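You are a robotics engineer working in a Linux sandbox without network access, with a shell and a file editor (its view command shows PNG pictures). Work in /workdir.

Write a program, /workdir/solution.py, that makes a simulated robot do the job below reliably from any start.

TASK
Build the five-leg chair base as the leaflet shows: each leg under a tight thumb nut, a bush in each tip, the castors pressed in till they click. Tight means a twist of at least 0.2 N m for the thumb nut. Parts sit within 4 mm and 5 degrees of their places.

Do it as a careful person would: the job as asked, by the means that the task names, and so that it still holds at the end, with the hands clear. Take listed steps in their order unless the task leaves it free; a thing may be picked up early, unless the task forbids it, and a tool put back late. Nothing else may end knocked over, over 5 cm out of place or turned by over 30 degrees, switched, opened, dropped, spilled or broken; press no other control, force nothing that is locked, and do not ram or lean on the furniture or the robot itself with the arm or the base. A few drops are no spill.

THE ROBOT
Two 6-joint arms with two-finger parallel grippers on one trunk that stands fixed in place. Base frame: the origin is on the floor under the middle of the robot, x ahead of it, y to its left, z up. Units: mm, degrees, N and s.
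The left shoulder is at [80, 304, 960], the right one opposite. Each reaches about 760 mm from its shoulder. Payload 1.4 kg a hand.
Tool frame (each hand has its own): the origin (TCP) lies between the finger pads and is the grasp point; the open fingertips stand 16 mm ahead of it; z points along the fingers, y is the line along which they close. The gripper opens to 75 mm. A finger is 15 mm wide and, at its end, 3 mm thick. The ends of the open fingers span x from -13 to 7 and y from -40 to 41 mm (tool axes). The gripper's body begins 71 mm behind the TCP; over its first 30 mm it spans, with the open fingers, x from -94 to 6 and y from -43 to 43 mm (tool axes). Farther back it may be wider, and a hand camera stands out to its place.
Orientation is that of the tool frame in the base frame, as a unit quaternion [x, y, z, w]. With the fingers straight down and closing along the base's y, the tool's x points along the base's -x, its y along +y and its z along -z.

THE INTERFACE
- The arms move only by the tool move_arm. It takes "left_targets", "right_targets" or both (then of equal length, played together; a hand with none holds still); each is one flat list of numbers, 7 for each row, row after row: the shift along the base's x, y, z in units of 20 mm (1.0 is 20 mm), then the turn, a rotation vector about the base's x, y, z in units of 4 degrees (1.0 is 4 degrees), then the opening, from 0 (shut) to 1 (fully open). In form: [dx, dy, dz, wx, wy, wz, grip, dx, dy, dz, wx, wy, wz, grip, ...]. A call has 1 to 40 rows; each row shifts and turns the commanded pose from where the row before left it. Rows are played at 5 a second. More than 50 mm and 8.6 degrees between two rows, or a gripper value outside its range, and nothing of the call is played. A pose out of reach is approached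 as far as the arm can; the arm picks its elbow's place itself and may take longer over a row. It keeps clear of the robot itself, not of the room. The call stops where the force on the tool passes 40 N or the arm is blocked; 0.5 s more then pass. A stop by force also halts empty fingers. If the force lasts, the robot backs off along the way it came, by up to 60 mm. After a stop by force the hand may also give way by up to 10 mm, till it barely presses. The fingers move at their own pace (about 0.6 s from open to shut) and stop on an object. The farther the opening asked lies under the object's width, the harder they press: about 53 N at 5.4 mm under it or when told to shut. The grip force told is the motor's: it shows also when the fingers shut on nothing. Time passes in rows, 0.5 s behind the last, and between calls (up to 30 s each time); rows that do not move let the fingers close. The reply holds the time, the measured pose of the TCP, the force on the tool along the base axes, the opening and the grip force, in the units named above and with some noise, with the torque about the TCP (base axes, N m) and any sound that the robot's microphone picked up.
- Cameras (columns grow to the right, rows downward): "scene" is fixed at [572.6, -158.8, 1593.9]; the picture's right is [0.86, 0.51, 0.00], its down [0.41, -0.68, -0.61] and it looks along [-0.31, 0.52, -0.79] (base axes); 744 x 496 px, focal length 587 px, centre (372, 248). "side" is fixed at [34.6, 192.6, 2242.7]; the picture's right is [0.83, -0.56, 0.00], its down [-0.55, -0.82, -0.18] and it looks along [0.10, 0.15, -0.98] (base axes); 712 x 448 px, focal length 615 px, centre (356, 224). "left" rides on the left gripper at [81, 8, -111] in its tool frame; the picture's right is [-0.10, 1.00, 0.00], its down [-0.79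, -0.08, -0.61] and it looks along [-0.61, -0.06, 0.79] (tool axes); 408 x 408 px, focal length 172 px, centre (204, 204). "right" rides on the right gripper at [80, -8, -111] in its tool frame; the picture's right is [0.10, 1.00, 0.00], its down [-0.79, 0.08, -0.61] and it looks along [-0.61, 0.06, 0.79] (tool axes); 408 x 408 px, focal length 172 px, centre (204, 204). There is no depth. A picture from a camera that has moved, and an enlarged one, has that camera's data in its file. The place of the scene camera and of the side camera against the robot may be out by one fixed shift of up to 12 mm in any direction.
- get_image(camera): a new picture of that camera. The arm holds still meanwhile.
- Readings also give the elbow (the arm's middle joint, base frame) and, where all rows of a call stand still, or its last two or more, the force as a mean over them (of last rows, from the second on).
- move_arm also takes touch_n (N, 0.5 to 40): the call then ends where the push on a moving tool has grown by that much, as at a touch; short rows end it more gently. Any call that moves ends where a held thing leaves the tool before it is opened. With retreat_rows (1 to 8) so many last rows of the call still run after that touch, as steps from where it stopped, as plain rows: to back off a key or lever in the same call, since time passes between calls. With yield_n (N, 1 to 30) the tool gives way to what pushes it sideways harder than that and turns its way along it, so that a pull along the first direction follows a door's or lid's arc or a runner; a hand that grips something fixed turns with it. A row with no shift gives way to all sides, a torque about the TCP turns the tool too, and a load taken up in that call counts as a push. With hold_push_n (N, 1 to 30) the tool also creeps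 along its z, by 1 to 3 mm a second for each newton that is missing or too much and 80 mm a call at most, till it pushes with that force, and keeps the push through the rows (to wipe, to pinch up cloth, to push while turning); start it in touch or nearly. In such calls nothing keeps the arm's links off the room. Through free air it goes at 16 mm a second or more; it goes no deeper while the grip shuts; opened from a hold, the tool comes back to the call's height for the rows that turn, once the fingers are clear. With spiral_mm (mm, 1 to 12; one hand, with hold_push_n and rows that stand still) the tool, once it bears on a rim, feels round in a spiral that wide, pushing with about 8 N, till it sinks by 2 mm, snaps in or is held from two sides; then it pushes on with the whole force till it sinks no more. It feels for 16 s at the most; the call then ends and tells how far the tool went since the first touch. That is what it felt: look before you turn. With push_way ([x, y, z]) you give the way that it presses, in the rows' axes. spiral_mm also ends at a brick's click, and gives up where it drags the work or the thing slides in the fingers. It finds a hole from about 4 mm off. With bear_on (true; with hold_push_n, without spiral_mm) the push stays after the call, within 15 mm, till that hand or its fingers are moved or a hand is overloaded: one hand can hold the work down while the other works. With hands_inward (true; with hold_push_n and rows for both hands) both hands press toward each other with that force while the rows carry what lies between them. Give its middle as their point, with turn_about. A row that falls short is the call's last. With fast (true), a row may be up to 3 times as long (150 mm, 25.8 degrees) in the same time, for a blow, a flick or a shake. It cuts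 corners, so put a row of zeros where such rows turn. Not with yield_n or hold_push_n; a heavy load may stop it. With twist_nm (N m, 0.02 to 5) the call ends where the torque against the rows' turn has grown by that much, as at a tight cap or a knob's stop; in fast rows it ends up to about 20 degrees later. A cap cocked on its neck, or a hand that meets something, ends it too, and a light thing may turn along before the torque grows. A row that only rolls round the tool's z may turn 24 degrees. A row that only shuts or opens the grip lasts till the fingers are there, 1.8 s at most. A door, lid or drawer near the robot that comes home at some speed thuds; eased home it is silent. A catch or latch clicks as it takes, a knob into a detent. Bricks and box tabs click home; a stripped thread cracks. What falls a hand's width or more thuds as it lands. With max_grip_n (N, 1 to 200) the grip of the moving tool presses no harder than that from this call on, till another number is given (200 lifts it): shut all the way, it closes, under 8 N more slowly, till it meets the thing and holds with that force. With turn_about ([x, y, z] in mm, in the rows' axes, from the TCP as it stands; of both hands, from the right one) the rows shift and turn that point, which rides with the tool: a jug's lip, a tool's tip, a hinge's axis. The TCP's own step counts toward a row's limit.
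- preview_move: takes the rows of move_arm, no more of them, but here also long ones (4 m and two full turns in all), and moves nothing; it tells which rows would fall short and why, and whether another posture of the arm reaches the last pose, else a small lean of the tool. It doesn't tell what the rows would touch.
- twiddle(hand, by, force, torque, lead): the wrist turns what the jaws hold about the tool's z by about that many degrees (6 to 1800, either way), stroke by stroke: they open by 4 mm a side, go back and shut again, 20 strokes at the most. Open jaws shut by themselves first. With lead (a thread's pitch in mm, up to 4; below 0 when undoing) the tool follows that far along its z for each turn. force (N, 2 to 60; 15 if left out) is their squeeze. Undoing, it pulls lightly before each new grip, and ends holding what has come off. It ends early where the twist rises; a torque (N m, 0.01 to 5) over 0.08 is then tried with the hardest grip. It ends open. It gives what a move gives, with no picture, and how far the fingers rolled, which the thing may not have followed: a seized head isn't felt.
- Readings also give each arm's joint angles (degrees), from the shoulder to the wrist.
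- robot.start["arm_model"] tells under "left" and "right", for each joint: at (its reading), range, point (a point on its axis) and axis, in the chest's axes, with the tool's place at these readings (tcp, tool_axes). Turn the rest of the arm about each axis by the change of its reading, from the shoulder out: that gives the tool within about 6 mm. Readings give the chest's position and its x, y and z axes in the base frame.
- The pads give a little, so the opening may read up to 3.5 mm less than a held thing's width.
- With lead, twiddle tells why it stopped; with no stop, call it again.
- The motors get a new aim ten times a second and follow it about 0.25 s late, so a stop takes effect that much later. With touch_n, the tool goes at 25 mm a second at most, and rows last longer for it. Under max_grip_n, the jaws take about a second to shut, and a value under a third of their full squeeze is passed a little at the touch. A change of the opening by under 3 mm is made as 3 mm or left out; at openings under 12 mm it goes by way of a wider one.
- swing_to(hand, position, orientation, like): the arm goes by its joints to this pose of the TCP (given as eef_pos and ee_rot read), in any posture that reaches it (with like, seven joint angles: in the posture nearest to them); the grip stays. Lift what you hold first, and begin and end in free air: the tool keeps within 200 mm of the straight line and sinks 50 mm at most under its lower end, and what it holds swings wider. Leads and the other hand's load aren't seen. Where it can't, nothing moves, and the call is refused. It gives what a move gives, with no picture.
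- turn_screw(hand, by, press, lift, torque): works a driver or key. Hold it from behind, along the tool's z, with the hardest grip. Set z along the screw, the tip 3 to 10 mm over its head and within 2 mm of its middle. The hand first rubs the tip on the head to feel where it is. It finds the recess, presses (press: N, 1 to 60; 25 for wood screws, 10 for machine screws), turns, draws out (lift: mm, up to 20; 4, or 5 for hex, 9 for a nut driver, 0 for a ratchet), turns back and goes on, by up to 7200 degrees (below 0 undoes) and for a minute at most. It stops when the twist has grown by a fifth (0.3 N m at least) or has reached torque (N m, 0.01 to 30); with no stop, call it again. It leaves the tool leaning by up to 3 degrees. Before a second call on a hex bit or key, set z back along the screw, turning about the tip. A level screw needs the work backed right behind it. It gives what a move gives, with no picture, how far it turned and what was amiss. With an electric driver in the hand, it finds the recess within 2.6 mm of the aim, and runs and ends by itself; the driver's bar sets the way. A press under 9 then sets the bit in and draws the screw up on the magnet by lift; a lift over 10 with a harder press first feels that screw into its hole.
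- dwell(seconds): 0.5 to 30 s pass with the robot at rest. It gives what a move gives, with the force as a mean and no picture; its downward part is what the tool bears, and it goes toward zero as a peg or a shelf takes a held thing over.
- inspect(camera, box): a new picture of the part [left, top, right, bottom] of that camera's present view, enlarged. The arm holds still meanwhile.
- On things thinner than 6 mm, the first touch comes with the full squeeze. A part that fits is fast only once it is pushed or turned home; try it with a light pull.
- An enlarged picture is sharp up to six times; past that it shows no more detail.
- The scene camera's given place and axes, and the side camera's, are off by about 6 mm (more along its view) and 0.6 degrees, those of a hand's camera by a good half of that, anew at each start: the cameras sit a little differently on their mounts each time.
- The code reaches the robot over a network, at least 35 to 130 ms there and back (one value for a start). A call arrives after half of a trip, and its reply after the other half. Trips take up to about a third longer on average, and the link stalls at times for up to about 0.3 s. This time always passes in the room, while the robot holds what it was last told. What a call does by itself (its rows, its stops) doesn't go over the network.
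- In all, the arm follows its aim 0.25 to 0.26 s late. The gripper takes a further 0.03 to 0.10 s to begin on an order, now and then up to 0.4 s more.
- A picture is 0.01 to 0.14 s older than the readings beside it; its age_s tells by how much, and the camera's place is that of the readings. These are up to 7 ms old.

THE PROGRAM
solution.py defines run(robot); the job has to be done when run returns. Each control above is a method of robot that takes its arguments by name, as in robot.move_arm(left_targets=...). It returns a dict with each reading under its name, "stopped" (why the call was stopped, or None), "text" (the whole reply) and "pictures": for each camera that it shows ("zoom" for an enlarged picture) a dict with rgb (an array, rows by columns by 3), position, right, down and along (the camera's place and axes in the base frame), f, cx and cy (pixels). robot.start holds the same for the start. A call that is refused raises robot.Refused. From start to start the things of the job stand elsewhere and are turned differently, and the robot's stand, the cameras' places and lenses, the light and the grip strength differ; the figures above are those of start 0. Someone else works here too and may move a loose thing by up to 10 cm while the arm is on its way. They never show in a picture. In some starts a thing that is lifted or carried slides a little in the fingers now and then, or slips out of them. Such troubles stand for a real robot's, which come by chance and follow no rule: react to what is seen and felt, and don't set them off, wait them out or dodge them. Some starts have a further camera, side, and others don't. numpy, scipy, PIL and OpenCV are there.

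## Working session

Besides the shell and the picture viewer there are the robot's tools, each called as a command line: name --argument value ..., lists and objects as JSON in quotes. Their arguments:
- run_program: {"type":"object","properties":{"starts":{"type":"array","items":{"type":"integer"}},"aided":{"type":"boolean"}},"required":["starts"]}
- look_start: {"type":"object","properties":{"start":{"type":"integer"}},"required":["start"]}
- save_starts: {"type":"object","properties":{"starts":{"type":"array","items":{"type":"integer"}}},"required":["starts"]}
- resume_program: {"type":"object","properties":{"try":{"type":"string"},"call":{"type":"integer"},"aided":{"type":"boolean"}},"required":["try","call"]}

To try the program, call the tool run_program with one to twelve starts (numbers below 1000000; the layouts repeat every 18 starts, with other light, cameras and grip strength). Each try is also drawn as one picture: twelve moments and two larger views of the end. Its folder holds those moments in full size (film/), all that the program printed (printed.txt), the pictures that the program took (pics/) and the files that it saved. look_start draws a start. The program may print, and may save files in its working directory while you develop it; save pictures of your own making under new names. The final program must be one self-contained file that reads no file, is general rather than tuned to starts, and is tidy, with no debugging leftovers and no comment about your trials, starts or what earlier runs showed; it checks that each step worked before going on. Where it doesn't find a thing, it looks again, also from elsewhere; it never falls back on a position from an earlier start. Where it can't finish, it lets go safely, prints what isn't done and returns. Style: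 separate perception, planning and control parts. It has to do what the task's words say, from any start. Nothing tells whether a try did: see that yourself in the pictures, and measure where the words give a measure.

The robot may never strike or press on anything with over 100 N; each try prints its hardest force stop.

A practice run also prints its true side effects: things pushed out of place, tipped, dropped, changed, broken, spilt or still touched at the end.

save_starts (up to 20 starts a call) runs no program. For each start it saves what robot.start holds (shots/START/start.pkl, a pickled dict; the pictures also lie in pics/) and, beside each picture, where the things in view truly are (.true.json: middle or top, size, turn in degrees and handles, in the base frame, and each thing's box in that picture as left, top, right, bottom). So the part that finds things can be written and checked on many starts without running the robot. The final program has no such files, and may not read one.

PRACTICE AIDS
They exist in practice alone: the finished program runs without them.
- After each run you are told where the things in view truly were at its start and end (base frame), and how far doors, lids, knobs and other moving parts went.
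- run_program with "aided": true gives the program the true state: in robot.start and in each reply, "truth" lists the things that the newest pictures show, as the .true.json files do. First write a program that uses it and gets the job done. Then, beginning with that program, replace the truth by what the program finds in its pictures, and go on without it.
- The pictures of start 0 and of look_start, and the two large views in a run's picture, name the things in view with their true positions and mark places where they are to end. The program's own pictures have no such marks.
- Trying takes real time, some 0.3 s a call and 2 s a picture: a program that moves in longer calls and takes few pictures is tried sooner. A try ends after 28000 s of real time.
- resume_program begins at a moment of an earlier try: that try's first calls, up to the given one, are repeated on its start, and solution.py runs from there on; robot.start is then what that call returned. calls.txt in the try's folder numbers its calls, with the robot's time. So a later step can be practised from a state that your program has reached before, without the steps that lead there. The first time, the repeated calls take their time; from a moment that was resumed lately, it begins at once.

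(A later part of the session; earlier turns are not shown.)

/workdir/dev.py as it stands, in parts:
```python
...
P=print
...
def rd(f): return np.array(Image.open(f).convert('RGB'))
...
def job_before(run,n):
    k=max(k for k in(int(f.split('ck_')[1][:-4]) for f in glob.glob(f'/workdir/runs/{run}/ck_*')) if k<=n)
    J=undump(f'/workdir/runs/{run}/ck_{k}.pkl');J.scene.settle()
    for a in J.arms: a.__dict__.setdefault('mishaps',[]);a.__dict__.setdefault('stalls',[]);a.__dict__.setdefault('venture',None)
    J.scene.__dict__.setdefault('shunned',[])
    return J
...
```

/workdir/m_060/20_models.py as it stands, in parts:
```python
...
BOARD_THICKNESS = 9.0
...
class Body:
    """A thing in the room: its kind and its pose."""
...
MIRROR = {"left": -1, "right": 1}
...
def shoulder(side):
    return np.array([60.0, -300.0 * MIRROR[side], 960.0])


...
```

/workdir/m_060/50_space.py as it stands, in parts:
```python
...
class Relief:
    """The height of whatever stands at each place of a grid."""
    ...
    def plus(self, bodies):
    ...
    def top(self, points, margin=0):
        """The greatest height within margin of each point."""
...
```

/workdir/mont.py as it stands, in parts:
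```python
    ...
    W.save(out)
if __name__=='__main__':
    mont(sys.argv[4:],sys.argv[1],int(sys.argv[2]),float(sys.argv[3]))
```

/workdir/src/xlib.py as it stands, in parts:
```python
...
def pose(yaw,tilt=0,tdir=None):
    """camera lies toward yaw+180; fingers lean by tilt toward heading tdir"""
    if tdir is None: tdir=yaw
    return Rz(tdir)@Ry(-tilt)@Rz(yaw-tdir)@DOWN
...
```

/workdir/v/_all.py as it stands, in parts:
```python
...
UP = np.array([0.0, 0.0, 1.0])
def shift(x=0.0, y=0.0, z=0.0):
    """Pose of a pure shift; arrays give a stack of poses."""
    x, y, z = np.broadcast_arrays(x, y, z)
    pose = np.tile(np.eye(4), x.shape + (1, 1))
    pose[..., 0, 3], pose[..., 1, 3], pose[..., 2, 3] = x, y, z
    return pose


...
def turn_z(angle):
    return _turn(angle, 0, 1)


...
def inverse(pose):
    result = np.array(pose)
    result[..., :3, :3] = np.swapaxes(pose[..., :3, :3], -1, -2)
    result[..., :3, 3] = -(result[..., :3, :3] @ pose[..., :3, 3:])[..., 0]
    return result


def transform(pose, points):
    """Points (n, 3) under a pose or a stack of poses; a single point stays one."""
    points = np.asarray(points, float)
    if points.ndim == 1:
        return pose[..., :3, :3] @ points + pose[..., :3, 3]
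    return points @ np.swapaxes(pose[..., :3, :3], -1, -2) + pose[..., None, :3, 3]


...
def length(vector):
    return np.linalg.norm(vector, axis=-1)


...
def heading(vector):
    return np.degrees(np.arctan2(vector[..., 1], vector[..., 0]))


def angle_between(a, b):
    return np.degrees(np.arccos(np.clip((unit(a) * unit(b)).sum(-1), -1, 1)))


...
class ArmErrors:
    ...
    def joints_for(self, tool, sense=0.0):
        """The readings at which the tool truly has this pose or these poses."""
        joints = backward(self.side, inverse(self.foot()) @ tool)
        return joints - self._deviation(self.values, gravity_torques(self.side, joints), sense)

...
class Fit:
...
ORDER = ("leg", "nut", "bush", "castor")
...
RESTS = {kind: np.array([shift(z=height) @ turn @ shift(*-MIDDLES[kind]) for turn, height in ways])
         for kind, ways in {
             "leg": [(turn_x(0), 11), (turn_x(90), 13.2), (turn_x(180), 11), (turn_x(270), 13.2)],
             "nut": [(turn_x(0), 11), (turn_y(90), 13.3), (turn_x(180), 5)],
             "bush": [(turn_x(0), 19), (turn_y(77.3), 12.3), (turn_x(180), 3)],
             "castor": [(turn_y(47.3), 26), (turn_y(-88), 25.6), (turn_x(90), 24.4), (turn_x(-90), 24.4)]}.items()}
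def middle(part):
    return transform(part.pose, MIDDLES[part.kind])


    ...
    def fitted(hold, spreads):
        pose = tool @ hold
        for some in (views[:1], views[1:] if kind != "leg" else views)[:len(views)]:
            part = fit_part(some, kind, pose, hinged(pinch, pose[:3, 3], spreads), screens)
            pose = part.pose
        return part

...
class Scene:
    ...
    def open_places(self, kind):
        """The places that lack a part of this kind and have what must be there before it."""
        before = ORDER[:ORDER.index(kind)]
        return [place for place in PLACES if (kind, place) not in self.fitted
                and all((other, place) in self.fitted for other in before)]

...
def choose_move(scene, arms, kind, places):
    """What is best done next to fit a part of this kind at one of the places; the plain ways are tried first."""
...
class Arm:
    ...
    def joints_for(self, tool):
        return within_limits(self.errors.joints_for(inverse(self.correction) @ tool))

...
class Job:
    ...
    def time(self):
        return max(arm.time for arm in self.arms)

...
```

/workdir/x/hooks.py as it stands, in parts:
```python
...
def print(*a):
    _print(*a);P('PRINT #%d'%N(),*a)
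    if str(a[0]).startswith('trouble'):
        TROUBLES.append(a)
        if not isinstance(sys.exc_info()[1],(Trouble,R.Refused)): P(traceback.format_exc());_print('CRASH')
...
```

```bash
cd /workdir && for r in 051_start78 051_start82 051_start85 051_start86 051_start88; do echo == $r $(ls runs/$r/ck_* 2>/dev/null | wc -l) $(ls runs/$r/ck_* | sed 's/.*ck_//;s/.pkl//' | sort -n | tail -1); grep -E "trouble|not done|gave up" runs/$r/printed.txt | cut -c1-100 | head -12; done; cat m/60_control.py
```

```text
== 051_start78 37 2139
trouble: the leg slipped out of the fingers
trouble: the leg does not sit at its place
trouble: the leg slipped out of the fingers
trouble: the leg does not find its way in
trouble: the leg does not find its way in
trouble: the hand met something on its way down
trouble: the hand met something on its way down
trouble: the hand met something on its way down
trouble: the leg does not find its way in
trouble: the leg does not find its way in
trouble: the leg does not find its way in
trouble: the leg does not find its way in
== 051_start82 59 1731
trouble: the leg does not come up
trouble: the leg is not where it was
trouble: the bush did not follow the fingers
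trouble: the bush did not follow the fingers
trouble: the left arm was stopped in row 5 (left hand): the force on the tool passed its limit at 40
trouble: the left arm was stopped in row 4 (left hand): the force on the tool passed its limit at 40
trouble: the left arm was stopped in row 4 (left hand): the force on the tool passed its limit at 40
not done: 2 of the 5 places lack their castor
== 051_start85 45 1473
trouble: the leg slipped out of the fingers
trouble: the nut slipped out of the fingers
trouble: the bush does not sit at its place
trouble: the castor does not sit at its place
== 051_start86 51 1749
trouble: the leg is not where it was
trouble: the nut slipped out of the fingers
trouble: the nut slipped out of the fingers
trouble: the bush did not follow the fingers
trouble: the bush is not where it was
trouble: the bush does not sit at its place
trouble: the castor does not sit at its place
trouble: the castor does not sit at its place
trouble: the castor does not sit at its place
trouble: the hub does not show
trouble: the hub is not where it was
trouble: the hub is not where it was
== 051_start88 37 1293
trouble: the leg slipped out of the fingers
trouble: the leg does not come up
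trouble: the leg did not stay where it was put


# =============================================================================
# Control
# =============================================================================

class Arm:
    """One arm: its readings, its true pose and its moves.

    Friction makes a joint trail its command, the more the heavier its load, and the arm's
    weight pulls it off by BIAS, so every path is played with that much lead. Where a place has to
    be hit closely, all joints run one way over the last stretch, which leaves their friction known.
    """

    LAG = np.array([0.3, 0.75, 0.25, 0.6, 0.62, 0.55])
    LAG_PER_LOAD = np.array([0.0, 0.07, 0.11, 0.4, 0.9, 0.0])       # degrees / N m
    BIAS = np.array([0.0, -0.26, -0.15, 0.0, 0.05, 0.0])
    STIFFNESS = np.array([80.0, 80.0, 80.0, 10.0, 10.0, 10.0])      # N m / rad
    LAST_STRETCH = 20.0
    ROW_SHIFT, ROW_TURN, MAX_ROWS = 48.0, 8.3, 40
    RESOLUTION = np.repeat([0.1, 0.01], 3)                          # of a row

    def __init__(self, robot, side, picture):
        self.robot, self.side, self.lens = robot, side, Lens(picture)
        self.take_readings(robot.start)
        self.commanded, self.command, self.grip = self.joints, forward(side, self.joints), self.width
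        self.errors = ArmErrors(side, inverse(self.command) @ stated_camera_pose(picture))
        self.sense, self.correction = np.zeros(6), np.eye(4)
        self.aim = np.zeros(3)                  # how far off a goal round about here the arm has to be sent
        self.stretch = None                     # the joints at the end of the last approach, and their way
        self.load, self.hold = None, None       # the part in the fingers and its pose in the tool frame
        self.clicked = False
        self.venture, self.mishaps = None, []   # the tool pose that it is at work at, and those where work failed
        self.stalls = []                        # the elbow's readings at which its own friction has stopped it
        self.anchor()

    # ---- readings and true poses

    def take_readings(self, reply):
        joints, position, quaternion, force, moment = (
            np.array(reply[f"{self.side}_{name}"], float)
            for name in ("joint angles", "eef_pos", "ee_rot", "contact_force", "moment"))
        joints = np.delete(joints, 2)
        pose = make_pose(position, Rotation.from_quat(quaternion).as_matrix())
        weights = np.array([1.0, 1.0, 1.0, 0.5, 0.5, 0.5])
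        slopes = jacobian(self.side, joints) * weights[:, None]
        miss = difference(pose, forward(self.side, joints)) * weights
        self.joints = joints + np.linalg.solve(slopes.T @ slopes + np.eye(6), slopes.T @ miss)
        self.force, self.moment, self.time = force, moment, reply["time_s"]
        self.width, self.squeeze = reply[f"{self.side}_grip_width"], reply[f"{self.side}_finger_force"]

    def listen(self, reply):
        self.clicked |= any(sound in reply["text"].partition("heard")[2] for sound in ("snap", "click"))
        return reply

    def tool_at(self, joints):
        return self.correction @ self.errors.links(joints, self.sense)[-1]

    @property
    def tool(self):
        return self.tool_at(self.joints)

    def joints_for(self, tool):
        return within_limits(self.errors.joints_for(inverse(self.correction) @ tool))

    def correct(self, camera):
        """Takes the camera's fitted pose as the truth round about here."""
        self.correction = camera.pose @ inverse(self.tool @ self.errors.mount()) @ self.correction

    @property
    def load_pose(self):
        return self.tool @ self.hold

    def points(self):
        """Points on the hand and on what it holds (tool frame)."""
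        load = transform(self.hold, self.load.shape.points[::3]) if self.load else np.zeros((0, 3))
        return np.r_[finger_points(self.width), hand_points(self.side, self.width), load]

    # ---- pictures

    def view(self, picture, camera=None):
        """A view of this arm's camera, in which the hand itself is hidden."""
        view = View(picture, camera or Camera(self.tool @ self.errors.mount()))
        for corners in hand_hulls(self.width):
            view.hide(transform(view.camera.pose @ inverse(self.errors.mount()), corners), 1.0)
        return view

    def picture(self):
        return self.listen(self.robot.get_image(camera=self.side))["pictures"][self.side]

    def look(self):
        return self.view(self.picture())

    def looks(self, spots):
        """A wide view and close ones of the spots (middle and radius) that the camera covers."""
        wide = self.look()
        return [wide] + [view for view in (self.look_at(*spot, wide.camera) for spot in spots) if view]

    def look_at(self, point, radius, camera=None):
        """An enlarged view round a point, or None where the camera does not cover it."""
        camera = camera or Camera(self.tool @ self.errors.mount())
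        box = self.lens.box_round(transform(inverse(camera.pose), point), radius)
        return box and self.view(self.listen(self.robot.inspect(camera=self.side, box=box))["pictures"]["zoom"], camera)

    # ---- moves

    def call(self, name, **options):
        reply = self.listen(getattr(self.robot, name)(**options))
        self.take_readings(reply)
        return reply

    def send(self, commands, grip=None, **options):
        """Plays commanded joint angles, a row for each; returns why the arm was stopped, if it was."""
        self.grip = float(np.clip(self.grip if grip is None else grip, 0, FULL_OPENING))
        rows, pace = [], 3 if options.get("fast") else 1
        for joints in commands:
            for goal in self._stages(joints, pace):
                step = np.round(difference(goal, self.command) / self.RESOLUTION) * self.RESOLUTION
                self.command = nudge(step, self.command[:3, 3]) @ self.command
                rows.append(np.r_[step[:3] / 20, step[3:] / 4, self.grip / FULL_OPENING])
            self.commanded = joints
        for first in range(0, len(rows), self.MAX_ROWS):
            targets = np.concatenate(rows[first:first + self.MAX_ROWS]).tolist()
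            reply = self.call("move_arm", **{f"{self.side}_targets": targets}, **options)
            if stopped := reply["stopped"] or "out of reach" in reply["text"] and "sent out of its reach":
                self.anchor()
                if self.load and "left the tool" in stopped:
                    raise Trouble(f"the {self.load.kind} slipped out of the fingers")
                return stopped
        return None

    def _stages(self, joints, pace):
        """As few poses as the rows allow on the joints' line to a command; a shortcut would bend a push aside."""
        for count in itertools.count(1):
            poses = forward(self.side, np.linspace(self.commanded, joints, count + 1))
            steps = difference(poses[1:], poses[:-1]) / pace
            if length(steps[:, :3]).max() < self.ROW_SHIFT and length(steps[:, 3:]).max() < self.ROW_TURN:
                return poses[1:]

    def anchor(self):
        """Sets the command anew to where the arm is, as a stop leaves it unknown."""
        self.commanded, ease = self.joints, within_limits(self.joints + self.BIAS)
        goal = forward(self.side, ease)
        with contextlib.suppress(self.robot.Refused):
            self.call("swing_to", hand=self.side, position=goal[:3, 3].tolist(),
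                      orientation=Rotation.from_matrix(goal[:3, :3]).as_quat().tolist(),
                      like=np.insert(self.joints, 2, 0).tolist())
            self.commanded = ease
        self.command = forward(self.side, self.commanded)

    def lag(self, joints):
        return self.LAG + self.LAG_PER_LOAD * abs(gravity_torques(self.side, joints))

    def lead(self, force, point=None):
        """How far the joints' commands must run ahead for a point on the tool (base frame) to push so."""
        return np.degrees(np.degrees(jacobian(self.side, self.joints, point)[:3].T @ force) / 1000 / self.STIFFNESS)

    def go(self, path, grip=None, rest=2, force=None, since=None, again=True):
        """Moves along a path of joint readings that leads on from here, or from since, pushing with that force."""
        commands, joints, run = [], self.joints if since is None else since, np.zeros(6)
        ahead = self.BIAS + (0 if force is None else self.lead(force))
        for target, lag in zip(path, self.lag(path)):
            step, joints = target - joints, target
            self.sense = np.clip(self.sense + step / 0.1, -1, 1)
            run = np.where(run * step < 0, 0, run) + step
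            commands.append(target + ahead + lag * np.clip(run / 0.05, -1, 1))
        stopped = self.send(commands + commands[-1:] * rest, grip)
        if stopped and self.joints[2] < STRETCHED:
            if again:
                return self.go(path[length(path - self.joints).argmin():], grip, rest, force, again=False)
            self.stalls.append(min(self.joints[2], 31))
        if stopped:
            raise Trouble(f"the {self.side} arm was {stopped}")
        return None

    def lift(self, height, step=8.0):
        """Raises the tool; a stretched arm that keeps being stopped by its own friction is drawn in briskly."""
        path = self.line(raised(self.errors, self.tool, height), step)
        try:
            self.go(path, again=False)
        except Trouble:
            if self.joints[2] > STRETCHED:
                raise
            self.go(path[-1:] + [0, -6, 12, -6, 0, 0])

    def push(self, goal, force, point, stir=0.0, wiggle=0.0):
        """Aims for a goal close by, and has a point (base frame) push with that force besides.

        Meanwhile a level force, stir, goes once round and the tool wiggles about the upright through the point.
        """
        joints = self.joints_for(goal)
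        ways = np.sign(joints - self.joints) * (abs(joints - self.joints) > 0.3)
        self.sense = np.where(ways, ways, self.sense)
        turns = np.arange(0, 360, 15.0) if stir else np.zeros(0)
        forces = [force + transform(turn_z(turn), [stir, 0, 0]) for turn in turns] + [force] * 3
        path = self.joints_for(about_upright(point, np.r_[wiggle * np.sin(np.radians(4 * turns)), 0, 0, 0]) @ goal)
        return self.send(path + self.BIAS + self.lag(joints) * ways + [self.lead(each, point) for each in forces])

    def set_grip(self, grip, rows=3, **options):
        """Opens or shuts the fingers while the joints are left at ease."""
        return self.send([self.joints + self.BIAS] * rows, grip, **options)

    def line(self, goal, step=12.0):
        """Joint readings along the straight line from the tool's true pose to the goal."""
        start = self.tool
        way = difference(goal, start)
        count = int(max(length(way[:3]), 4 * length(way[3:])) / step) + 1
        joints = self.joints_for(np.array([blend(start, goal, k / count) for k in range(count + 1)]))
        sense = np.clip(self.sense + (joints[-1] - joints[0]) / 0.1, -1, 1)
        return joints[1:] + ArmErrors.BACKLASH * sense

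    def approach(self, goal, point, touching=False):
        """Brings a point (tool frame) straight down to its place at the goal; returns by how much it misses that."""
        target, self.venture = transform(goal, point), goal
        end = self.joints_for(shift(*self.aim) @ goal)
        way = one_way_down(self.side, end, target, self.LAST_STRETCH)
        end = end + ArmErrors.BACKLASH * np.sign(way)
        self.go(np.r_[self.line(self.tool_at(end - way))[:-1], [end - way], np.linspace(end - way, end, 9)])
        self.stretch = end, way
        miss = transform(self.tool, point) - target
        self.aim -= 0.55 * np.clip(miss, [-3, -3, -7], [3, 3, 0 if touching else 3])
        return miss

    def go_on(self):
        """Carries the last approach on by a step that the shoulder's friction cannot swallow."""
        start, way = self.stretch
        self.stretch = start + way * 0.6 / max(way[1], 1.4), way
        self.go(np.linspace(start, self.stretch[0], 4)[1:], since=start)

    def lower(self, goal, point, tolerance=1.6):
        """Approaches a pose till the point (tool frame) lands close enough; returns by how much it misses."""
        for spare in (0.0, 0.4, 0.8, 1.2, 1.7, 2.3, 3.0):
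            miss = self.approach(goal, point)
            if length(miss * [1, 1, 0.7]) < tolerance + spare:
                return miss
            if miss[2] > 10 - 1.5 * spare:
                break
        raise Trouble("the hand met something on its way down")

    def release(self, spare, lift):
        """Eases the joints, opens the fingers by that much and lifts them away, backing out if one is underneath."""
        self.set_grip(0, 2)
        self.load = None
        self.set_grip(self.width + spare)
        if abs(self.tool[2, 1]) > 0.6:
            self.go(self.line(self.tool @ shift(z=-26), 5))
        self.lift(lift)
```

```bash
cd /workdir && cat m/40_parts.py; sed -n 1,70p m/50_space.py
```

```text
# =============================================================================
# Perception: finding and telling apart the loose parts
# =============================================================================

ORDER = ("leg", "nut", "bush", "castor")
ROUND = ("nut", "bush")
MIDDLES = {"leg": np.array([0, 0, 11.0]), "nut": np.array([0, 0, 11.0]), "bush": np.array([0, 0, 19.0]),
           "castor": CASTOR_AXLE}
SIZES = {"leg": 90.0, "nut": 15.0, "bush": 20.0, "castor": 50.0}       # of a ball round the middle
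# The ways in which a part can lie, as a turn and the height of its middle; the handiest comes first.
RESTS = {kind: np.array([shift(z=height) @ turn @ shift(*-MIDDLES[kind]) for turn, height in ways])
         for kind, ways in {
             "leg": [(turn_x(0), 11), (turn_x(90), 13.2), (turn_x(180), 11), (turn_x(270), 13.2)],
             "nut": [(turn_x(0), 11), (turn_y(90), 13.3), (turn_x(180), 5)],
             "bush": [(turn_x(0), 19), (turn_y(77.3), 12.3), (turn_x(180), 3)],
             "castor": [(turn_y(47.3), 26), (turn_y(-88), 25.6), (turn_x(90), 24.4), (turn_x(-90), 24.4)]}.items()}


def middle(part):
    return transform(part.pose, MIDDLES[part.kind])


def best_views(views, place):
    """Up to four views, each of another camera, that show the surroundings of a place best."""
    ring = place + transform(turn_z(np.arange(0, 360, 30.0))[:, None], [[15, 0, 0], [35, 0, 15]]).reshape(-1, 3)
    rated = [(view.shows(view.project(ring)).mean(), view) for view in views]
    chosen = {}
    for share, view in sorted(rated, key=lambda entry: -entry[0] ** 3 * entry[1].scale(place)):
        if share > 0.6 and len(chosen) < 4:
            chosen.setdefault(view.camera, view)
    return list(chosen.values())


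def rate_poses(views, shape, poses, offsets, tolerance):
    """How well a shape's edges agree with the views, for each pose shifted by each offset."""
    scores = np.zeros((len(poses), len(offsets)))
    marks = transform(poses[::len(poses) // 20 + 1], shape.points[::8])
    place, every = marks.mean((0, 1)), 1 + (len(poses) > 20)
    for view in views:
        if not view.shows(view.project(marks)).any():
            continue
        eyes = transform(inverse(poses), view.camera.position)
        points, tangents = shape.edges(eyes)
        owners, edges = np.indices(points.shape[:2])[:, :, ::every].reshape(2, -1)
        points = points[owners, edges]
        shown = ~blocked(points + CHAMFER_DEPTH * unit(eyes[owners] - points), eyes[owners], shape.solids)
        owners, points, tangents = owners[shown], points[shown], tangents[edges[shown]]
        pixels, _, normals = edge_normals(view, transform(poses[owners], points[:, None])[:, 0],
                                          (poses[owners, :3, :3] @ tangents[..., None])[..., 0])
        responses = view.responses(int(np.clip(round(tolerance * view.scale(place)), 3, 15)))
        rows, columns = responses.shape[1:]
        layers = np.round(heading(normals) / 22.5).astype(int) % 8
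        cells = layers * rows * columns + np.floor(pixels).astype(int) @ [1, columns]
        steps = np.round(view.project(place + offsets) - view.project(place)).astype(int) @ [1, columns]
        values = responses.take(cells[:, None] + steps, mode="clip").astype(np.float32) - 0.15
        values[~view.shows(pixels)] = 0
        scores += every * np.add.reduceat(values, np.searchsorted(owners, np.arange(len(poses))))
    return scores


def best_rated(views, kind, poses, offsets, bonus=0.0):
    """Three distinct poses, out of these shifted by the offsets, at which a part agrees best with the views."""
    shifted, shape = shift(*offsets.T) @ poses[:, None], SHAPES[kind]
    if kind == "leg":       # so long a thing changes its look when it is shifted close to the camera
        poses, offsets = shifted.reshape(-1, 4, 4), np.zeros((1, 3))
    scores = (rate_poses(views, shape, poses, offsets, 2.5).reshape(shifted.shape[:2]) + bonus).ravel()
    shifted = shifted.reshape(-1, 4, 4)
    marks, found = transform(shifted, shape.points[::25]), []
    for _ in range(3):
        found.append(shifted[scores.argmax()])
        scores[length(marks - marks[scores.argmax()]).max(1) < 3.5] = -np.inf
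    return found


def stands(kind, pose):
    """Whether a round part has its axis upright, so that its heading does not matter."""
    return kind in ROUND and abs(pose[2, 2]) > 0.99


def spun(kind, rest, step):
    return turn_z(np.arange(0, 1 if stands(kind, rest) else 360, step)) @ rest


def fit_part(views, kind, pose, freedom, screens):
    """A part fitted from a first guess, with its support; its merit is what it explains less what it lacks."""
    part = Body(kind, pose)
    reach = np.clip(3 * max(view.scale(part.position) for view in views), 4, 10)
    fit = Fit(views, [part], {part: freedom}, (reach, 0.7 * reach, 0.5 * reach, 2, 2), screens)
    above_clutter = rate_poses(views, part.shape, part.pose[None], np.zeros((1, 3)), 3.0)[0, 0]
    part.merit, part.support = (fit.hits[part] - 0.4 * fit.seen[part] + above_clutter) / len(views), fit.support()
    return part


def ways_to_lie(kind):
    """Stacks of poses in which a thing may lie round a spot on the floor; a leg has one end there."""
    if kind == "wheels":
        return [shift(z=25 + 10 * np.sin(np.radians(2 * lean))) @ turn_z(np.arange(0, span, step)) @ turn_x(lean)
                for lean, span, step in ((0, 180, 15), (15, 360, 15), (35, 360, 20), (72, 360, 45), (90, 1, 1))]
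    ends, step = ((-69, 69), 5) if kind == "leg" else ((0,), 15)
    return [np.concatenate([spun(kind, shift(end) @ rest, step) for end in ends]) for rest in RESTS[kind]]


def guesses(views, kind, place, reach, floor):
    """The best pose, with its rating, for each way in which a thing can lie on the floor round this place."""
    step = max(reach / 7, 1.5)
    x, y = grid(*[np.arange(-reach, reach + 0.1, step)] * 2)
    spots = place + np.c_[x, y, 0 * x]
    margins = (2, 22) if kind == "wheels" else (2,)
    offsets = np.unique(np.concatenate([np.c_[x, y, floor.top(spots, m) - place[2]] for m in margins]), axis=0)
    found = []
    for poses in ways_to_lie(kind):
        scores = rate_poses(views, SHAPES[kind], shift(*place) @ poses, offsets, max(3.0, step))
        pose, offset = np.unravel_index(scores.argmax(), scores.shape)
        found.append((scores.max() / len(views), shift(*place + offsets[offset]) @ poses[pose]))
    return sorted(found, key=lambda guess: -guess[0])


def most_telling(parts):
    return max(parts, key=lambda part: part.merit, default=None)


def could_lie(poses, screens):
    """Which poses of a castor have its stem neither buried nor in the air with nothing under it."""
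    solids = [solid for body in screens for solid in body.solids()]
    stems = transform(poses, [[0, 0, 3 - CASTOR_STEM], [0, 0, -5], [0, 0, 15]])
    over_axle = stems[:, 0, 2] - transform(poses, CASTOR_AXLE)[:, 2]
    borne = (abs(poses[:, 2, 1]) > 0.6) | (abs(over_axle + 19) < 12) | inside(stems, solids, 9).any(1)
    return borne & ~inside(stems[:, :2], solids, -3.5).any(1)


def is_racked(poses, screens):
    """Which poses of a castor have it upright in a hole of the rack."""
    holes = np.concatenate([transform(body.pose, RACK_HOLES) for body in screens if body.kind == "board"])
    return (length(poses[..., None, :3, 3] - holes).min(-1) < 5.5) & (poses[..., 2, 2] > 0.96)


def castor_on(views, wheels, screens, held=False):
    """The castor that has its wheels at this pose, by a search for its stem all round the axle."""
    spin, flip = grid(np.arange(0, 360, 5.0), np.array([0, 180]))
    poses = wheels @ turn_y(spin) @ turn_z(flip) @ shift(*-CASTOR_AXLE)
    scores = rate_poses(views, SHAPES["castor"], poses, np.zeros((1, 3)), 3.0)[:, 0]
    if not held:
        racked = is_racked(poses, screens)
        scores += 15 * len(views) * could_lie(poses, screens)
        poses, scores = (poses[racked], scores[racked]) if racked.any() else (poses, scores)
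    return most_telling(fit_part(views, "castor", poses[k], loosely(2, 3), screens) for k in np.argsort(-scores)[:3])


def best_guess(views, kind, poses, screens):
    """Fits guesses as lying just so, and the best of them also as leaning, and returns the best part."""
    if kind == "wheels":
        wheels = most_telling(fit_part(views, kind, pose, loosely(5, 10), screens) for pose in poses)
        wheels = fit_part(views, kind, wheels.pose, loosely(4, 8), screens)
        return castor_on(views, wheels.pose, screens) if wheels.support > 0.4 else wheels
    part = most_telling(fit_part(views, kind, pose, sliding(4, 0 if stands(kind, pose) else 8), screens)
                        for pose in poses)
    if 0.25 < part.support < 0.88:
        leaning = fit_part(views, kind, part.pose, loosely(4, 8), screens)
        if leaning.support > part.support + 0.07 and leaning.merit > 1.1 * part.merit:
            return leaning
    return part


def believable(part, screens):
    """Whether a fitted part shows well enough, and not where another thing is."""
    others = [solid for body in screens if body.kind != "board" for solid in body.solids()]
    least_support, least_merit = (0.6, 45) if part.kind == "leg" else (0.5, 22)
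    return (part.kind in ORDER and part.support > least_support and part.merit > least_merit
            and inside(part.points(), others, 1).mean() < 0.2)


def identify(views, place, floor, screens, again=True):
    """The part that shows round a place on the floor, or None; a doubtful one is sought again round itself."""
    rated = {thing: guesses(views, thing, place, 32 if thing == "wheels" else 14, floor)
             for thing in ("leg", "nut", "bush", "wheels")}
    enough = max(0.5 * max(found[0][0] for found in rated.values()), 14)
    parts = [best_guess(views, thing, [pose for score, pose in found[:3] if score > 0.75 * found[0][0]], screens)
             for thing, found in rated.items() if found[0][0] > enough]
    best = most_telling(parts)
    if again and best and best.kind in ROUND and 0.4 < best.support < 0.72:
        parts.append(identify(views, np.r_[middle(best)[:2], place[2]], floor, screens, False))
    return most_telling(part for part in parts if part and believable(part, screens))


def refit(views, part, screens):
    """A known part fitted anew, as it lay or, if that tells clearly more, shifted or with its stem elsewhere."""
    if part.kind == "castor":
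        found = fit_part(views, "castor", part.pose, np.diag([4, 4, 1, 2, 2, 6]), screens)
        if part.pose[2, 2] > 0.97:
            return found
        other = castor_on(views, found.pose @ shift(*CASTOR_AXLE), screens)
        better = other.merit > found.merit + 15 and could_lie(other.pose[None], screens)[0]
        return other if better or is_racked(other.pose, screens) else found
    found = best_guess(views, part.kind, [part.pose], screens)
    if found.support > 0.75:
        return found
    x, y = grid(*[np.arange(-14, 14.1, 2.0)] * 2)
    poses = about_upright(middle(part), np.zeros(1) if stands(part.kind, part.pose) else np.arange(-8, 9, 2.0))
    shifted = best_rated(views, part.kind, poses @ part.pose, np.c_[x, y, 0 * x])
    return most_telling([found, best_guess(views, part.kind, shifted, screens)])


def held_part(views, kind, tool, holds, screens):
    """The part in the fingers, from guesses at its pose in the tool frame; if they fit badly, from a search."""
    def fitted(hold, spreads):
        pose = tool @ hold
        for some in (views[:1], views[1:] if kind != "leg" else views)[:len(views)]:
            part = fit_part(some, kind, pose, hinged(pinch, pose[:3, 3], spreads), screens)
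            pose = part.pose
        return part

    pinch, close = tool @ shift(z=10), views[1:] or views
    part = most_telling(fitted(hold, [1.5, 1, 1, 0.5, 3 if kind == "castor" else 1.5, 0.5]) for hold in holds)
    if kind == "castor":        # its body swings round the axle between the wheels
        other = castor_on(close, part.pose @ shift(*CASTOR_AXLE), screens, held=True)
        part = other if other.merit > part.merit + 8 else part
    if part.support > 0.7:
        return part
    x, z = grid(np.arange(-12, 12.1, 2.0), np.arange(-8, 8.1, 2.0))
    spins = np.arange(-180, 180, 6.0) if kind != "leg" else np.arange(-24, 25, 2.0)
    poses = pinch @ turn_y(spins) @ inverse(pinch) @ tool @ holds[0]
    poses = best_rated(close, kind, poses, np.c_[x, 0 * x, z] @ tool[:3, :3].T, -abs(spins[:, None]) / 15)
    other = most_telling(fitted(inverse(tool) @ pose, [3, 1.5, 3, 3, 5, 3]) for pose in poses)
    return other if other.merit > part.merit + 10 and other.support > part.support + 0.08 else part


def has_slid(first_hold, hold):
    slide = difference(inverse(hold), inverse(first_hold))
    return length(slide[:3]) > 8 or length(slide[3:]) > 12


def racked_castor(views, hole, screens):
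    """The castor that stands in the rack's hole at this place, or None."""
    poses = shift(*hole - UP) @ turn_z(np.arange(0, 360, 6.0)) @ turn_y(2)
    scores = rate_poses(views, SHAPES["castor"], poses, np.zeros((1, 3)), 3.0)
    part = fit_part(views, "castor", poses[scores.argmax()], np.diag([0.3, 0.3, 0.1, 1, 1, 6]), screens)
    return part if believable(part, screens) and part.support > 0.55 and length(part.position - hole) < 4 else None


def pegged_bush(views, peg, screens):
    """The bush that stands on the peg at this place, or None."""
    part = fit_part(views, "bush", shift(*peg), sliding(2, 0), screens)
    return part if believable(part, screens) and part.support > 0.6 and length(part.position - peg) < 3 else None


def stir(views, places, solids):
    """How much the views show at each place of edges that run all ways and are not those of the solids."""
    total, count = np.zeros(len(places)), np.zeros(len(places))
    for view in views:
        if view.shows(view.project(places)).mean() < 0.02:
            continue
        covered = view.hidden.copy()
        for solid in solids:
            view.cover(covered, solid_corners(solid), 3)
        across, down = view.slopes()
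        products = [(a * b).sum(2) for a, b in ((across, across), (across, down), (down, down))]
        power = products[0] + products[2] + 1e-9
        weight = np.clip((np.sqrt(power) - 0.02) / 0.04, 0, 1) * (covered == 0) / power
        xx, xy, yy = (cv2.GaussianBlur(product * weight, (0, 0), 8 * view.scale(places.mean(0)))
                      for product in products)
        pixels = view.project(places)
        clear = view.shows(pixels) & (view.sample(covered, pixels[None])[0] == 0)
        weaker_way = (xx + yy) / 2 - np.hypot((xx - yy) / 2, xy)
        total += clear * np.sqrt(np.maximum(view.sample(weaker_way, pixels[None])[0], 0))
        count += clear
    return total / (count + 0.3)


def darkness(views, points, known):
    """How well the views agree that a grey or black thing, not a known one, is at the points (rows of them)."""
    total = 0
    for view in views:
        covered = view.hidden.copy()
        for solid in (solid for body in known for solid in body.solids()):
            view.cover(covered, solid_corners(solid), 1)
        darker, greyer = np.moveaxis(np.percentile(view.channels, 80, (0, 1)) - view.channels, -1, 0)
        votes = (2.3 + 0.7 * np.clip((darker - 0.35) / 0.25, 0, 1)) * np.clip((greyer - 0.18) / 0.15, 0, 1) - 2
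        pixels = view.project(points)
        total += view.sample(np.float32(votes * (covered == 0)), pixels) * view.shows(pixels)
    return np.maximum(total / len(views), 0)


def dark_bars(views, scene, centre, half, cell=4.0):
    """For each of the darkest unknown bars as long as a leg round the centre, poses whose x may run along it."""
    corner, size = centre - [half, half, BOARD_THICKNESS], np.array([2 * half // cell] * 2 + [22], int)
    points = corner + cell * np.moveaxis(np.indices(size), 0, -1)
    known = [scene.mount, *(body for body in scene.bodies() if body.kind in ("leg", "castor"))]
    dark = ndimage.gaussian_filter(darkness(views, points.reshape(size[0], -1, 3), known).reshape(size), 1.2)
    dark = np.pad(dark[1:-1, 1:-1, 1:-1], 1)
    cells = np.argwhere((dark > 0.25) & scene.is_on_table(points))
    cells = cells[::len(cells) // 6000 + 1]
    yaw, pitch = grid(np.arange(0, 180, 4.0), np.arange(-40, 41, 4.0))
    turns, middles = turn_z(yaw) @ turn_y(pitch), corner + cell * cells
    steps = np.round(np.linspace(-76, 76, 9)[:, None] * turns[:, None, :3, 0] / cell).astype(int)
    scores = np.array([dark.take(np.ravel_multi_index((each + steps).T, size, "clip")).mean(0) for each in cells])
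    for _ in range(3):
        if scores.max(initial=0) < 0.2:
            return
        row, column = np.unravel_index(scores.argmax(), scores.shape)
        along, across, _ = abs(transform(turn_z(-yaw[column]), middles - middles[row])).T
        alike = np.ix_((along < 90) & (across < 22), abs(wrap(2 * (yaw - yaw[column]))) < 50)
        best = np.unravel_index(np.argsort(-scores[alike], None)[:2500], scores[alike].shape)
        yield shift(*middles[alike[0][best[0], 0]].T) @ turns[alike[1][0, best[1]]]
        scores[alike] = 0


def fallen_leg(views, scene, centre, half):
    """A leg that is not known yet and lies round the centre in any way, also on other things; or None."""
    screens, to_foot = scene.bodies(), shift(*-MIDDLES["leg"])
    along, flip, roll = grid(np.arange(-12, 13, 4.0), np.array([0, 180]), np.arange(0, 360, 22.5))
    for bars in dark_bars(views, scene, centre, half + 60):
        if near := best_views(views, bars[0, :3, 3]):
            rough = np.array(best_rated(near, "leg", bars @ to_foot, np.zeros((1, 3)))) @ inverse(to_foot)
            poses = (rough[:, None] @ shift(along) @ turn_z(flip) @ turn_x(roll) @ to_foot).reshape(-1, 4, 4)
            leg = most_telling(fit_part(near, "leg", pose, loosely(5, 8), screens)
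                               for pose in best_rated(near, "leg", poses, np.zeros((1, 3))))
            poses = leg.pose @ inverse(to_foot) @ turn_x(np.arange(0, 360, 90.0))[:, None] @ turn_z(np.array([0, 180]))
            leg = most_telling(fit_part(near, "leg", pose @ to_foot, loosely(4, 8), screens)
                               for pose in poses.reshape(-1, 4, 4))
            if believable(leg, screens):
                return leg
    return None


def find_parts(views, scene, centre, half, thorough=False):
    """Finds anew the loose parts in a square round the centre; if thorough, also faint ones and those on the hub."""
    square = inverse(shift(*centre) @ turn_z(heading(scene.board.pose[:3, 0])))
    for part in [part for part in scene.loose if abs(transform(square, middle(part))[:2]).max() < half]:
        near = best_views(views, middle(part))
        if near and scene.place_under(part.kind, part.pose) is None:
            scene.loose.remove(part)
            part = refit(near, part, scene.bodies())
            if believable(part, scene.bodies()) and part.support > 0.62:
                scene.loose.append(part)
    for homes, finder in ((RACK_HOLES, racked_castor), (PEGS, pegged_bush)):
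        for home in transform(scene.board.pose, homes):
            near = abs(transform(square, home)[:2]).max() < half + 20 and best_views(views, home)
            part = near and finder(near, home, scene.bodies())
            scene.loose += [part] if part else []
    while scene.surveyed and scene.missing("leg") > 0 and (leg := fallen_leg(views, scene, centre, half)):
        scene.loose.append(leg)
    for closely in (False, True):
        if not closely or thorough and scene.lacks_parts():
            find_unknown_parts(views, scene, square, half, closely)


def find_unknown_parts(views, scene, square, half, thorough):
    """Looks for parts wherever the views show a stir in a square, which is given as the way into its frame."""
    x, y = grid(*[np.arange(-half - 12, half + 12.1, 3.0)] * 2)
    places = transform(inverse(square), np.c_[x, y, 0 * x])
    floor = Relief(scene.level - BOARD_THICKNESS).plus([scene.board] + scene.assembly() * thorough)
    places[:, 2] = floor.top(places)
    untried, signs = scene.is_on_table(places), None
    for _ in range(30):
        if signs is None:
            known = [scene.mount, scene.leaflet, *scene.loose] + scene.assembly() * (not thorough)
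            solids = scene.board.solids()[1:] + [solid for body in known for solid in body.solids()]
            signs = stir(views, places + 14 * UP, solids)
        best = (signs * untried).argmax()
        if signs[best] * untried[best] < (0.15 if thorough else 0.27) or thorough and not scene.lacks_parts():
            return
        untried &= length(places - places[best]) > 20
        near = best_views(views, places[best])
        part = near and identify(near, places[best], floor, scene.bodies())
        if part and (not thorough or scene.missing(part.kind) > 0):
            scene.loose.append(part)
            signs = None


# =============================================================================
# Planning: free space and routes
# =============================================================================

class Relief:
    """The height of whatever stands at each place of a grid."""

    CELL, CORNER, SIZE = 2.0, np.array([-400.0, -800.0]), np.array([700, 1000])

    def __init__(self, heights):
        self.heights = np.broadcast_to(np.float32(heights), self.SIZE).copy()
        self._widened = {}

    def _cells(self, points):
        return np.clip(np.round((points[..., :2] - self.CORNER) / self.CELL), 0, self.SIZE - 1).astype(int)

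    def plus(self, bodies):
        relief = Relief(self.heights)
        for solid in (solid for body in bodies for solid in body.solids()):
            middle, reach = solid[0][:3, 3], abs(solid[0][:3, :3]) @ solid[1]
            low, high = self._cells(middle - reach), self._cells(middle + reach) + 1
            rows, columns = grid(np.arange(low[0], high[0]), np.arange(low[1], high[1]))
            starts = np.c_[self.CORNER + self.CELL * np.c_[rows, columns], np.zeros(len(rows))]
            enter, leave = crossing(solid, starts, np.tile(UP, (len(rows), 1)))
            relief.heights[rows, columns] = np.maximum(relief.heights[rows, columns], leave * (leave > enter))
        return relief

    def top(self, points, margin=0):
        """The greatest height within margin of each point."""
        if margin not in self._widened:
            across = 2 * int(margin / self.CELL) + 1
            disc = cv2.getStructuringElement(cv2.MORPH_ELLIPSE, (across, across))
            self._widened[margin] = cv2.dilate(self.heights, disc)
        cells = self._cells(points)
        return self._widened[margin][cells[..., 0], cells[..., 1]]

    def gap(self, poses, points, margin):
        """How far the points, at each of the poses, are above all within margin of them."""
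        placed = transform(poses, points)
        return (placed[..., 2] - self.top(placed, margin)).min(-1)


def joint_line(start, goal, step=6.5):
    count = int(abs(goal - start).max() / step) + 1
    return start + np.linspace(0, 1, count + 1)[1:, None] * (goal - start)


def one_way_down(side, joints, point, drop):
    """Turns of the joints, none of them small, that together take a point on the tool straight down by drop."""
    wanted, freedom = np.array([0.7, 1.7, 1.7, 0.0, 0.0, 1.2]), np.array([0.01, 1, 1, 20, 20, 0.01])
    slopes = jacobian(side, joints, point)[:3]
    return wanted + freedom * (slopes.T @ np.linalg.solve(slopes * freedom @ slopes.T, -drop * UP - slopes @ wanted))


def raised(errors, tool, heights):
    """The poses that high over a tool pose, each drawn in as far as it takes not to stretch the elbow more."""
    inward = unit((shoulder(errors.side) - tool[:3, 3]) * [1, 1, 0])
    tools = shift(z=np.asarray(heights))[..., None, :, :] @ shift(*np.outer(inward, np.arange(0, 60, 0.3))) @ tool
    elbows = np.minimum(errors.joints_for(tools)[..., 2], min(errors.joints_for(tool)[2], STRETCHED))
    return np.take_along_axis(tools, elbows.argmax(-1)[..., None, None, None], -3)[..., 0, :, :]


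def plan_route(errors, start, goal, points, relief):
    """Joint readings that take the hand (its points, tool frame) up, across and down, no higher than needed."""
    def rise(joints, height):
        tool = errors.links(joints)[-1]
        lift = height - transform(tool, points)[:, 2].min()
        if lift < 3:
```

```bash
cd /workdir && cat > f1.py <<'E'
from dev import *
import time
def scene_for(run):
    J=job_before(run,10**6);S=J.scene
    for a in J.arms: a.mishaps=[];a.stalls=[]
    S.shunned=[]
    return J,S
def mk(kind,rest,x,y,yaw,S):
    floor=Relief(S.level-BOARD_THICKNESS).plus([S.board])
    z=float(floor.top(np.array([x,y,0.])))
    b=Body(kind,shift(x,y,z)@turn_z(yaw)@RESTS[kind][rest]);b.merit=80;b.support=.9;return b
def show(m):
    if m is None: return 'None'
    t=m.tools[0]
    return f"{type(m).__name__} {m.part.kind} {m.arm.side} cost {m.cost:.0f} tilt {angle_between(t[:3,2],-UP):.0f} elbow {m.arm.errors.joints_for(t)[2]:.0f}"+(f" way {np.round(m.tools[-1,:3,3]-t[:3,3])}" if isinstance(m,Drag) else '')
CASES={'136':('051_start82','bush',[('bush',2,712,-115,0)]),
 '132':('051_start78','nut',[('nut',0,668,-100,0),('bush',0,625,-152,0)]),
 '139':('051_start85','nut',[('nut',0,705,-70,0),('bush',1,714,-100,0)]),
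 '140':('051_start86','bush',[('bush',1,708,-24,0)])}
if __name__=='__main__':
  for k in sys.argv[1:]:
    run,kind,parts=CASES[k];J,S=scene_for(run)
    P(k,'board',np.round(S.board.position),round(heading(S.board.pose[:3,0])),'level',S.level,'leaflet',np.round(S.leaflet.position),'fitted',len(S.fitted))
    S.loose=[mk(*p,S) for p in parts]
    for b in S.loose: P('  in board frame',b.kind,np.round(transform(inverse(S.board.pose),middle(b))),'from shoulder',[round(length((middle(b)-shoulder(s))[:2])) for s in MIRROR])
    for key in list(S.fitted):
        if key[1]==0 and ORDER.index(key[0])>=ORDER.index(kind): del S.fitted[key]
    pl=S.open_places(kind) or [0]
    t=time.time();P('  ',show(choose_move(S,J.arms,kind,pl)),round(time.time()-t,1))
E
python f1.py 136 132 & python f1.py 139 140; wait; grep -n "BOARD_HALF\|BOARD_THICKNESS =\|RACK\|def finger_points\|def hand_points\|offside\|leaflet" m/20_models.py | head -30; cat m/50_space.py | sed -n 70,100p
```

```text
136 board [491. 259. 747.] 0 level 746.806779937879 leaflet [731. 299. 738.] fitted 18
  in board frame bush [ 220. -374.   -6.] from shoulder [773, 678]
   None 4.7
132 board [499. 239. 744.] 0 level 743.5613207728592 leaflet [740. 258. 735.] fitted 14
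  in board frame nut [ 166. -340.   11.] from shoulder [728, 640]
  in board frame bush [ 122. -392.   44.] from shoulder [724, 584]
   Pick nut right cost 18 tilt 40 elbow 42 1.2
139 board [501. 199. 754.] 0 level 754.1103149983126 leaflet [735. 217. 745.] fitted 19
  in board frame nut [ 205. -268.   11.] from shoulder [744, 685]
  in board frame bush [ 214. -298.    3.] from shoulder [767, 684]
   Pick nut right cost 40 tilt 53 elbow 34 6.4
140 board [389. 161. 747.] 12 level 747.4259433444887 leaflet [730. 207. 738.] fitted 17
  in board frame bush [ 273. -248.    3.] from shoulder [724, 704]
   Pick bush right cost 48 tilt 51 elbow 32 4.1
6:BOARD_HALF = np.array([205.0, 450.0])
7:BOARD_THICKNESS = 9.0
8:RACK_HEIGHT = 25.0
9:RACK_HOLES = [(-165.0 + 76 * k, -380.0, RACK_HEIGHT) for k in range(5)]
99:    x, y = BOARD_HALF
101:    shape.box((-185, 159), (-395, -365), (0, RACK_HEIGHT), (36, 5, 3))
103:    for hole, peg in zip(RACK_HOLES, PEGS):
206:def leaflet_shape():
207:    """The leaflet, leaning back toward +x; the origin is the middle of its lower edge."""
229:def offside_shape():
232:    shape.block((-300, 300), (BOARD_HALF[1] + 25, 900), (0, 55))
238:          "leaflet": leaflet_shape(), "mount": mount_shape(), "offside": offside_shape()}
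377:def finger_points(opening):
387:def hand_points(side, opening):
        if lift < 3:
            return joints[None]
        lifts = np.linspace(0, lift, int(lift / 22) + 2)[1:]
        return np.r_[[joints], within_limits(errors.joints_for(raised(errors, tool, lifts)))]

    for height in relief.heights.min() + np.arange(40, 320, 20):
        up, down = rise(start, height), rise(goal, height)[::-1]
        for via in (down[0], np.r_[up[-1, 0], down[0, 1:]], np.r_[down[0, 0], up[-1, 1:]]):
            dense = np.r_[joint_line(up[-1], via, 2), joint_line(via, down[0], 2)]
            if relief.gap(errors.links(dense)[-1], points, 20).min() > 14:
                return np.r_[up[1:], joint_line(up[-1], via), joint_line(via, down[0]), down[1:]]
    raise Trouble("there is no free way for the arm")


def hand_pose(side, reach, swing, height, roll=0.0, tilt=0.0, tilt_way=0.0):
    """A tool pose by its place round the shoulder; the fingers tilt outward, or tilt_way from that."""
    foot = shoulder(side) * [1, 1, 0]
    return (shift(*foot) @ turn_z(swing) @ shift(reach, 0, height) @ turn_z(tilt_way) @ turn_y(-tilt)
            @ turn_z(roll - tilt_way) @ FINGERS_DOWN)
```

```bash
cd /workdir && python - <<'E'
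from PIL import Image
import glob
ims=[]
for s,box in ((136,None),(132,None),(139,None),(140,None)):
    f=sorted(glob.glob(f'runs/060_start{s}/film/11_*'))[0];im=Image.open(f);print(s,im.size);ims.append(im)
E
for s in 136 139 140 132; do echo == $s; python - <<E
import re
L=[l.split() for l in open('/workdir/runs/060_start$s/calls.txt')]
L=[l for l in L if l and l[0].isdigit()]
prev=0
out=[]
for l in L:
    t=float(l[1])
    if t-prev>12: out.append(f"{l[0]}@{t:.0f}(+{t-prev:.0f})")
    prev=t
print(' '.join(out))
E
done
```

```text
136 (640, 400)
132 (640, 400)
139 (640, 400)
140 (640, 400)
== 136
116@241(+33) 837@1909(+15) 857@1957(+14) 893@2036(+14) 971@2202(+34) 1071@2385(+33) 1147@2543(+35) 1452@3115(+34) 1549@3300(+33) 1625@3456(+34) 1713@3639(+34) 1810@3824(+33) 1886@3978(+31)
== 139
116@250(+33) 708@1686(+12) 729@1741(+19) 747@1784(+16) 768@1841(+16) 846@2007(+33) 946@2188(+33) 1022@2346(+33) 1352@2953(+12) 1479@3209(+33) 1576@3386(+33) 1652@3544(+33) 1664@3570(+13) 1740@3730(+33) 1837@3907(+33) 1913@4063(+31)
== 140
115@248(+33) 843@2035(+15) 925@2218(+16) 1012@2412(+35) 1111@2599(+33) 1186@2762(+34)
== 132
116@251(+33) 669@1616(+13) 723@1733(+16) 750@1806(+20) 768@1852(+21) 781@1892(+16) 792@1924(+16) 870@2086(+32) 970@2271(+33) 1046@2429(+34) 1425@3076(+13) 1513@3266(+14) 1591@3426(+33) 1688@3601(+32) 1764@3759(+33) 1852@3941(+33) 1949@4114(+32) 2025@4270(+31)
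```

```bash
cd /workdir && cat > f2.py <<'E'
from dev import *
import time
def load(s):
    d=f'/workdir/runs/060_start{s}';out={}
    for f in glob.glob(d+'/pics/*.json'):
        if 'true' in f: continue
        n,name=os.path.basename(f)[:-5].split('_');out[int(n),name]=f
    calls={int(l.split()[0]):(float(l.split()[1]),l.split()[3]) for l in open(d+'/calls.txt') if l[:1].isdigit() or l.strip()[:1].isdigit()}
    return out,calls
def getp(f):
    p=json.load(open(f));p={k:(np.array(v) if isinstance(v,list) else v) for k,v in p.items()};p['rgb']=rd(f[:-4]+'png');return p
if __name__=='__main__':
    s=int(sys.argv[1]);out,calls=load(s);a,b=int(sys.argv[2]),int(sys.argv[3])
    for (n,name),f in sorted(out.items()):
        if a<=n<=b: p=json.load(open(f));P(n,name,calls.get(n),np.round(p['position']),round(p['f']))
E
python f2.py 140 0 12; python f2.py 140 925 1012 | head -70; sed -n 200,240p m/20_models.py
```

```text
0 left None [ 198.  452. 1082.] 172
0 right None [ 215. -166. 1084.] 172
0 scene None [ 317. -562. 1537.] 638
0 side None [ 233.  391. 1871.] 428
6 scene (8.0, 'get_image') [ 317. -562. 1537.] 638
7 side (13.7, 'swing_to') [ 233.  391. 1871.] 428
11 left (22.3, 'get_image') [ 322.  245. 1070.] 172
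925 right (2218.1, 'move_arm') [246. -23. 802.] 172
926 zoom (2218.2, 'get_image') [246. -23. 802.] 959
932 right (2231.4, 'move_arm') [248. -24. 833.] 172
933 zoom (2231.5, 'get_image') [248. -24. 833.] 941
937 left (2249.2, 'move_arm') [315.  99. 935.] 172
938 zoom (2249.3, 'get_image') [315.  99. 935.] 1029
942 left (2257.1, 'inspect') [315.  96. 945.] 172
943 zoom (2263.8, 'move_arm') [315.  96. 945.] 926
947 left (2264.4, 'inspect') [609. 334. 985.] 172
948 zoom (2264.6, 'inspect') [609. 334. 985.] 1029
959 left (2267.0, 'swing_to') [606. 334. 987.] 172
960 zoom (2274.1, 'move_arm') [606. 334. 987.] 1029
964 right (2281.9, 'get_image') [ 666. -104.  856.] 172
965 zoom (2282.1, 'inspect') [ 666. -104.  856.] 982
971 right (2294.3, 'inspect') [ 657. -163.  850.] 172
972 zoom (2299.1, 'move_arm') [ 657. -163.  850.] 1025
977 scene (2312.4, 'move_arm') [ 317. -562. 1537.] 638
978 side (2312.6, 'get_image') [ 233.  391. 1871.] 428
979 zoom (2312.7, 'inspect') [ 317. -562. 1537.] 1280
980 zoom (2318.3, 'move_arm') [ 233.  391. 1871.] 1521
983 right (2322.2, 'move_arm') [ 525.  -17. 1023.] 172
984 zoom (2322.3, 'get_image') [ 525.  -17. 1023.] 376
986 right (2326.4, 'move_arm') [ 604. -198. 1032.] 172
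987 zoom (2327.2, 'swing_to') [ 604. -198. 1032.] 381
989 right (2334.6, 'get_image') [595.  28. 855.] 172
990 zoom (2334.9, 'inspect') [595.  28. 855.] 1003
996 right (2349.4, 'inspect') [598.  -1. 854.] 172
997 zoom (2353.8, 'move_arm') [598.  -2. 853.] 933
1001 left (2359.6, 'get_image') [ 503.   60. 1029.] 172
1002 zoom (2359.8, 'inspect') [ 503.   60. 1029.] 1029
1004 left (2367.3, 'get_image') [ 584.  239. 1046.] 172
1005 zoom (2367.5, 'inspect') [ 584.  239. 1046.] 1029
1007 zoom (2373.3, 'get_image') [ 317. -562. 1537.] 1199
1008 zoom (2373.5, 'inspect') [ 233.  391. 1871.] 1309
1009 zoom (2377.3, 'move_arm') [ 317. -562. 1537.] 1176
1010 zoom (2377.4, 'get_image') [ 233.  391. 1871.] 1306
1011 zoom (2377.6, 'inspect') [ 317. -562. 1537.] 901
1012 zoom (2412.5, 'move_arm') [ 233.  391. 1871.] 1339
    shape.rod(0, (1.8, 33.7), 9)
    shape.outline(0, (1.8, 33.7), 9, 8)
    shape.circles(0, [(-CASTOR_STEM, 4.4, 10), (-16.1, 5.4, 8), (0, 7.4, 10), (1.8, 9, 16), (33.7, 9, 16)])
    return shape


def leaflet_shape():
    """The leaflet, leaning back toward +x; the origin is the middle of its lower edge."""
    shape = Shape()
    shape.block((0, 130), (-211, 211), (0, 2))
    shape.frame = turn_y(31)
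    shape.block((0, 3), (-211, 211), (0, 308))
    corners = [(0, -211, 0), (0, 211, 0), (0, 211, 308), (0, -211, 308)]
    for start, end in zip(corners, corners[1:] + corners[:1]):
        shape.line(start, end, 30)
    return shape


def mount_shape():
    """The robot's own plate, mast and shoulders (base frame)."""
    shape = Shape()
    shape.block((-72, 170), (-432, 432), (815, 883))
    shape.rod(-45, (883, 1500), 35)
    for y in (-300, 300):
        shape.frame = shift(y=y)
        shape.rod(60, (883, 1200), 55)
    return shape


def offside_shape():
    """The table beyond the legs' end of the board, which is not surveyed (board's frame)."""
    shape = Shape()
    shape.block((-300, 300), (BOARD_HALF[1] + 25, 900), (0, 55))
    return shape


SHAPES = {"board": board_shape(), "hub": hub_shape(), "leg": leg_shape(), "nut": nut_shape(),
          "bush": bush_shape(), "castor": castor_shape(), "wheels": wheels_shape(),
          "leaflet": leaflet_shape(), "mount": mount_shape(), "offside": offside_shape()}
```

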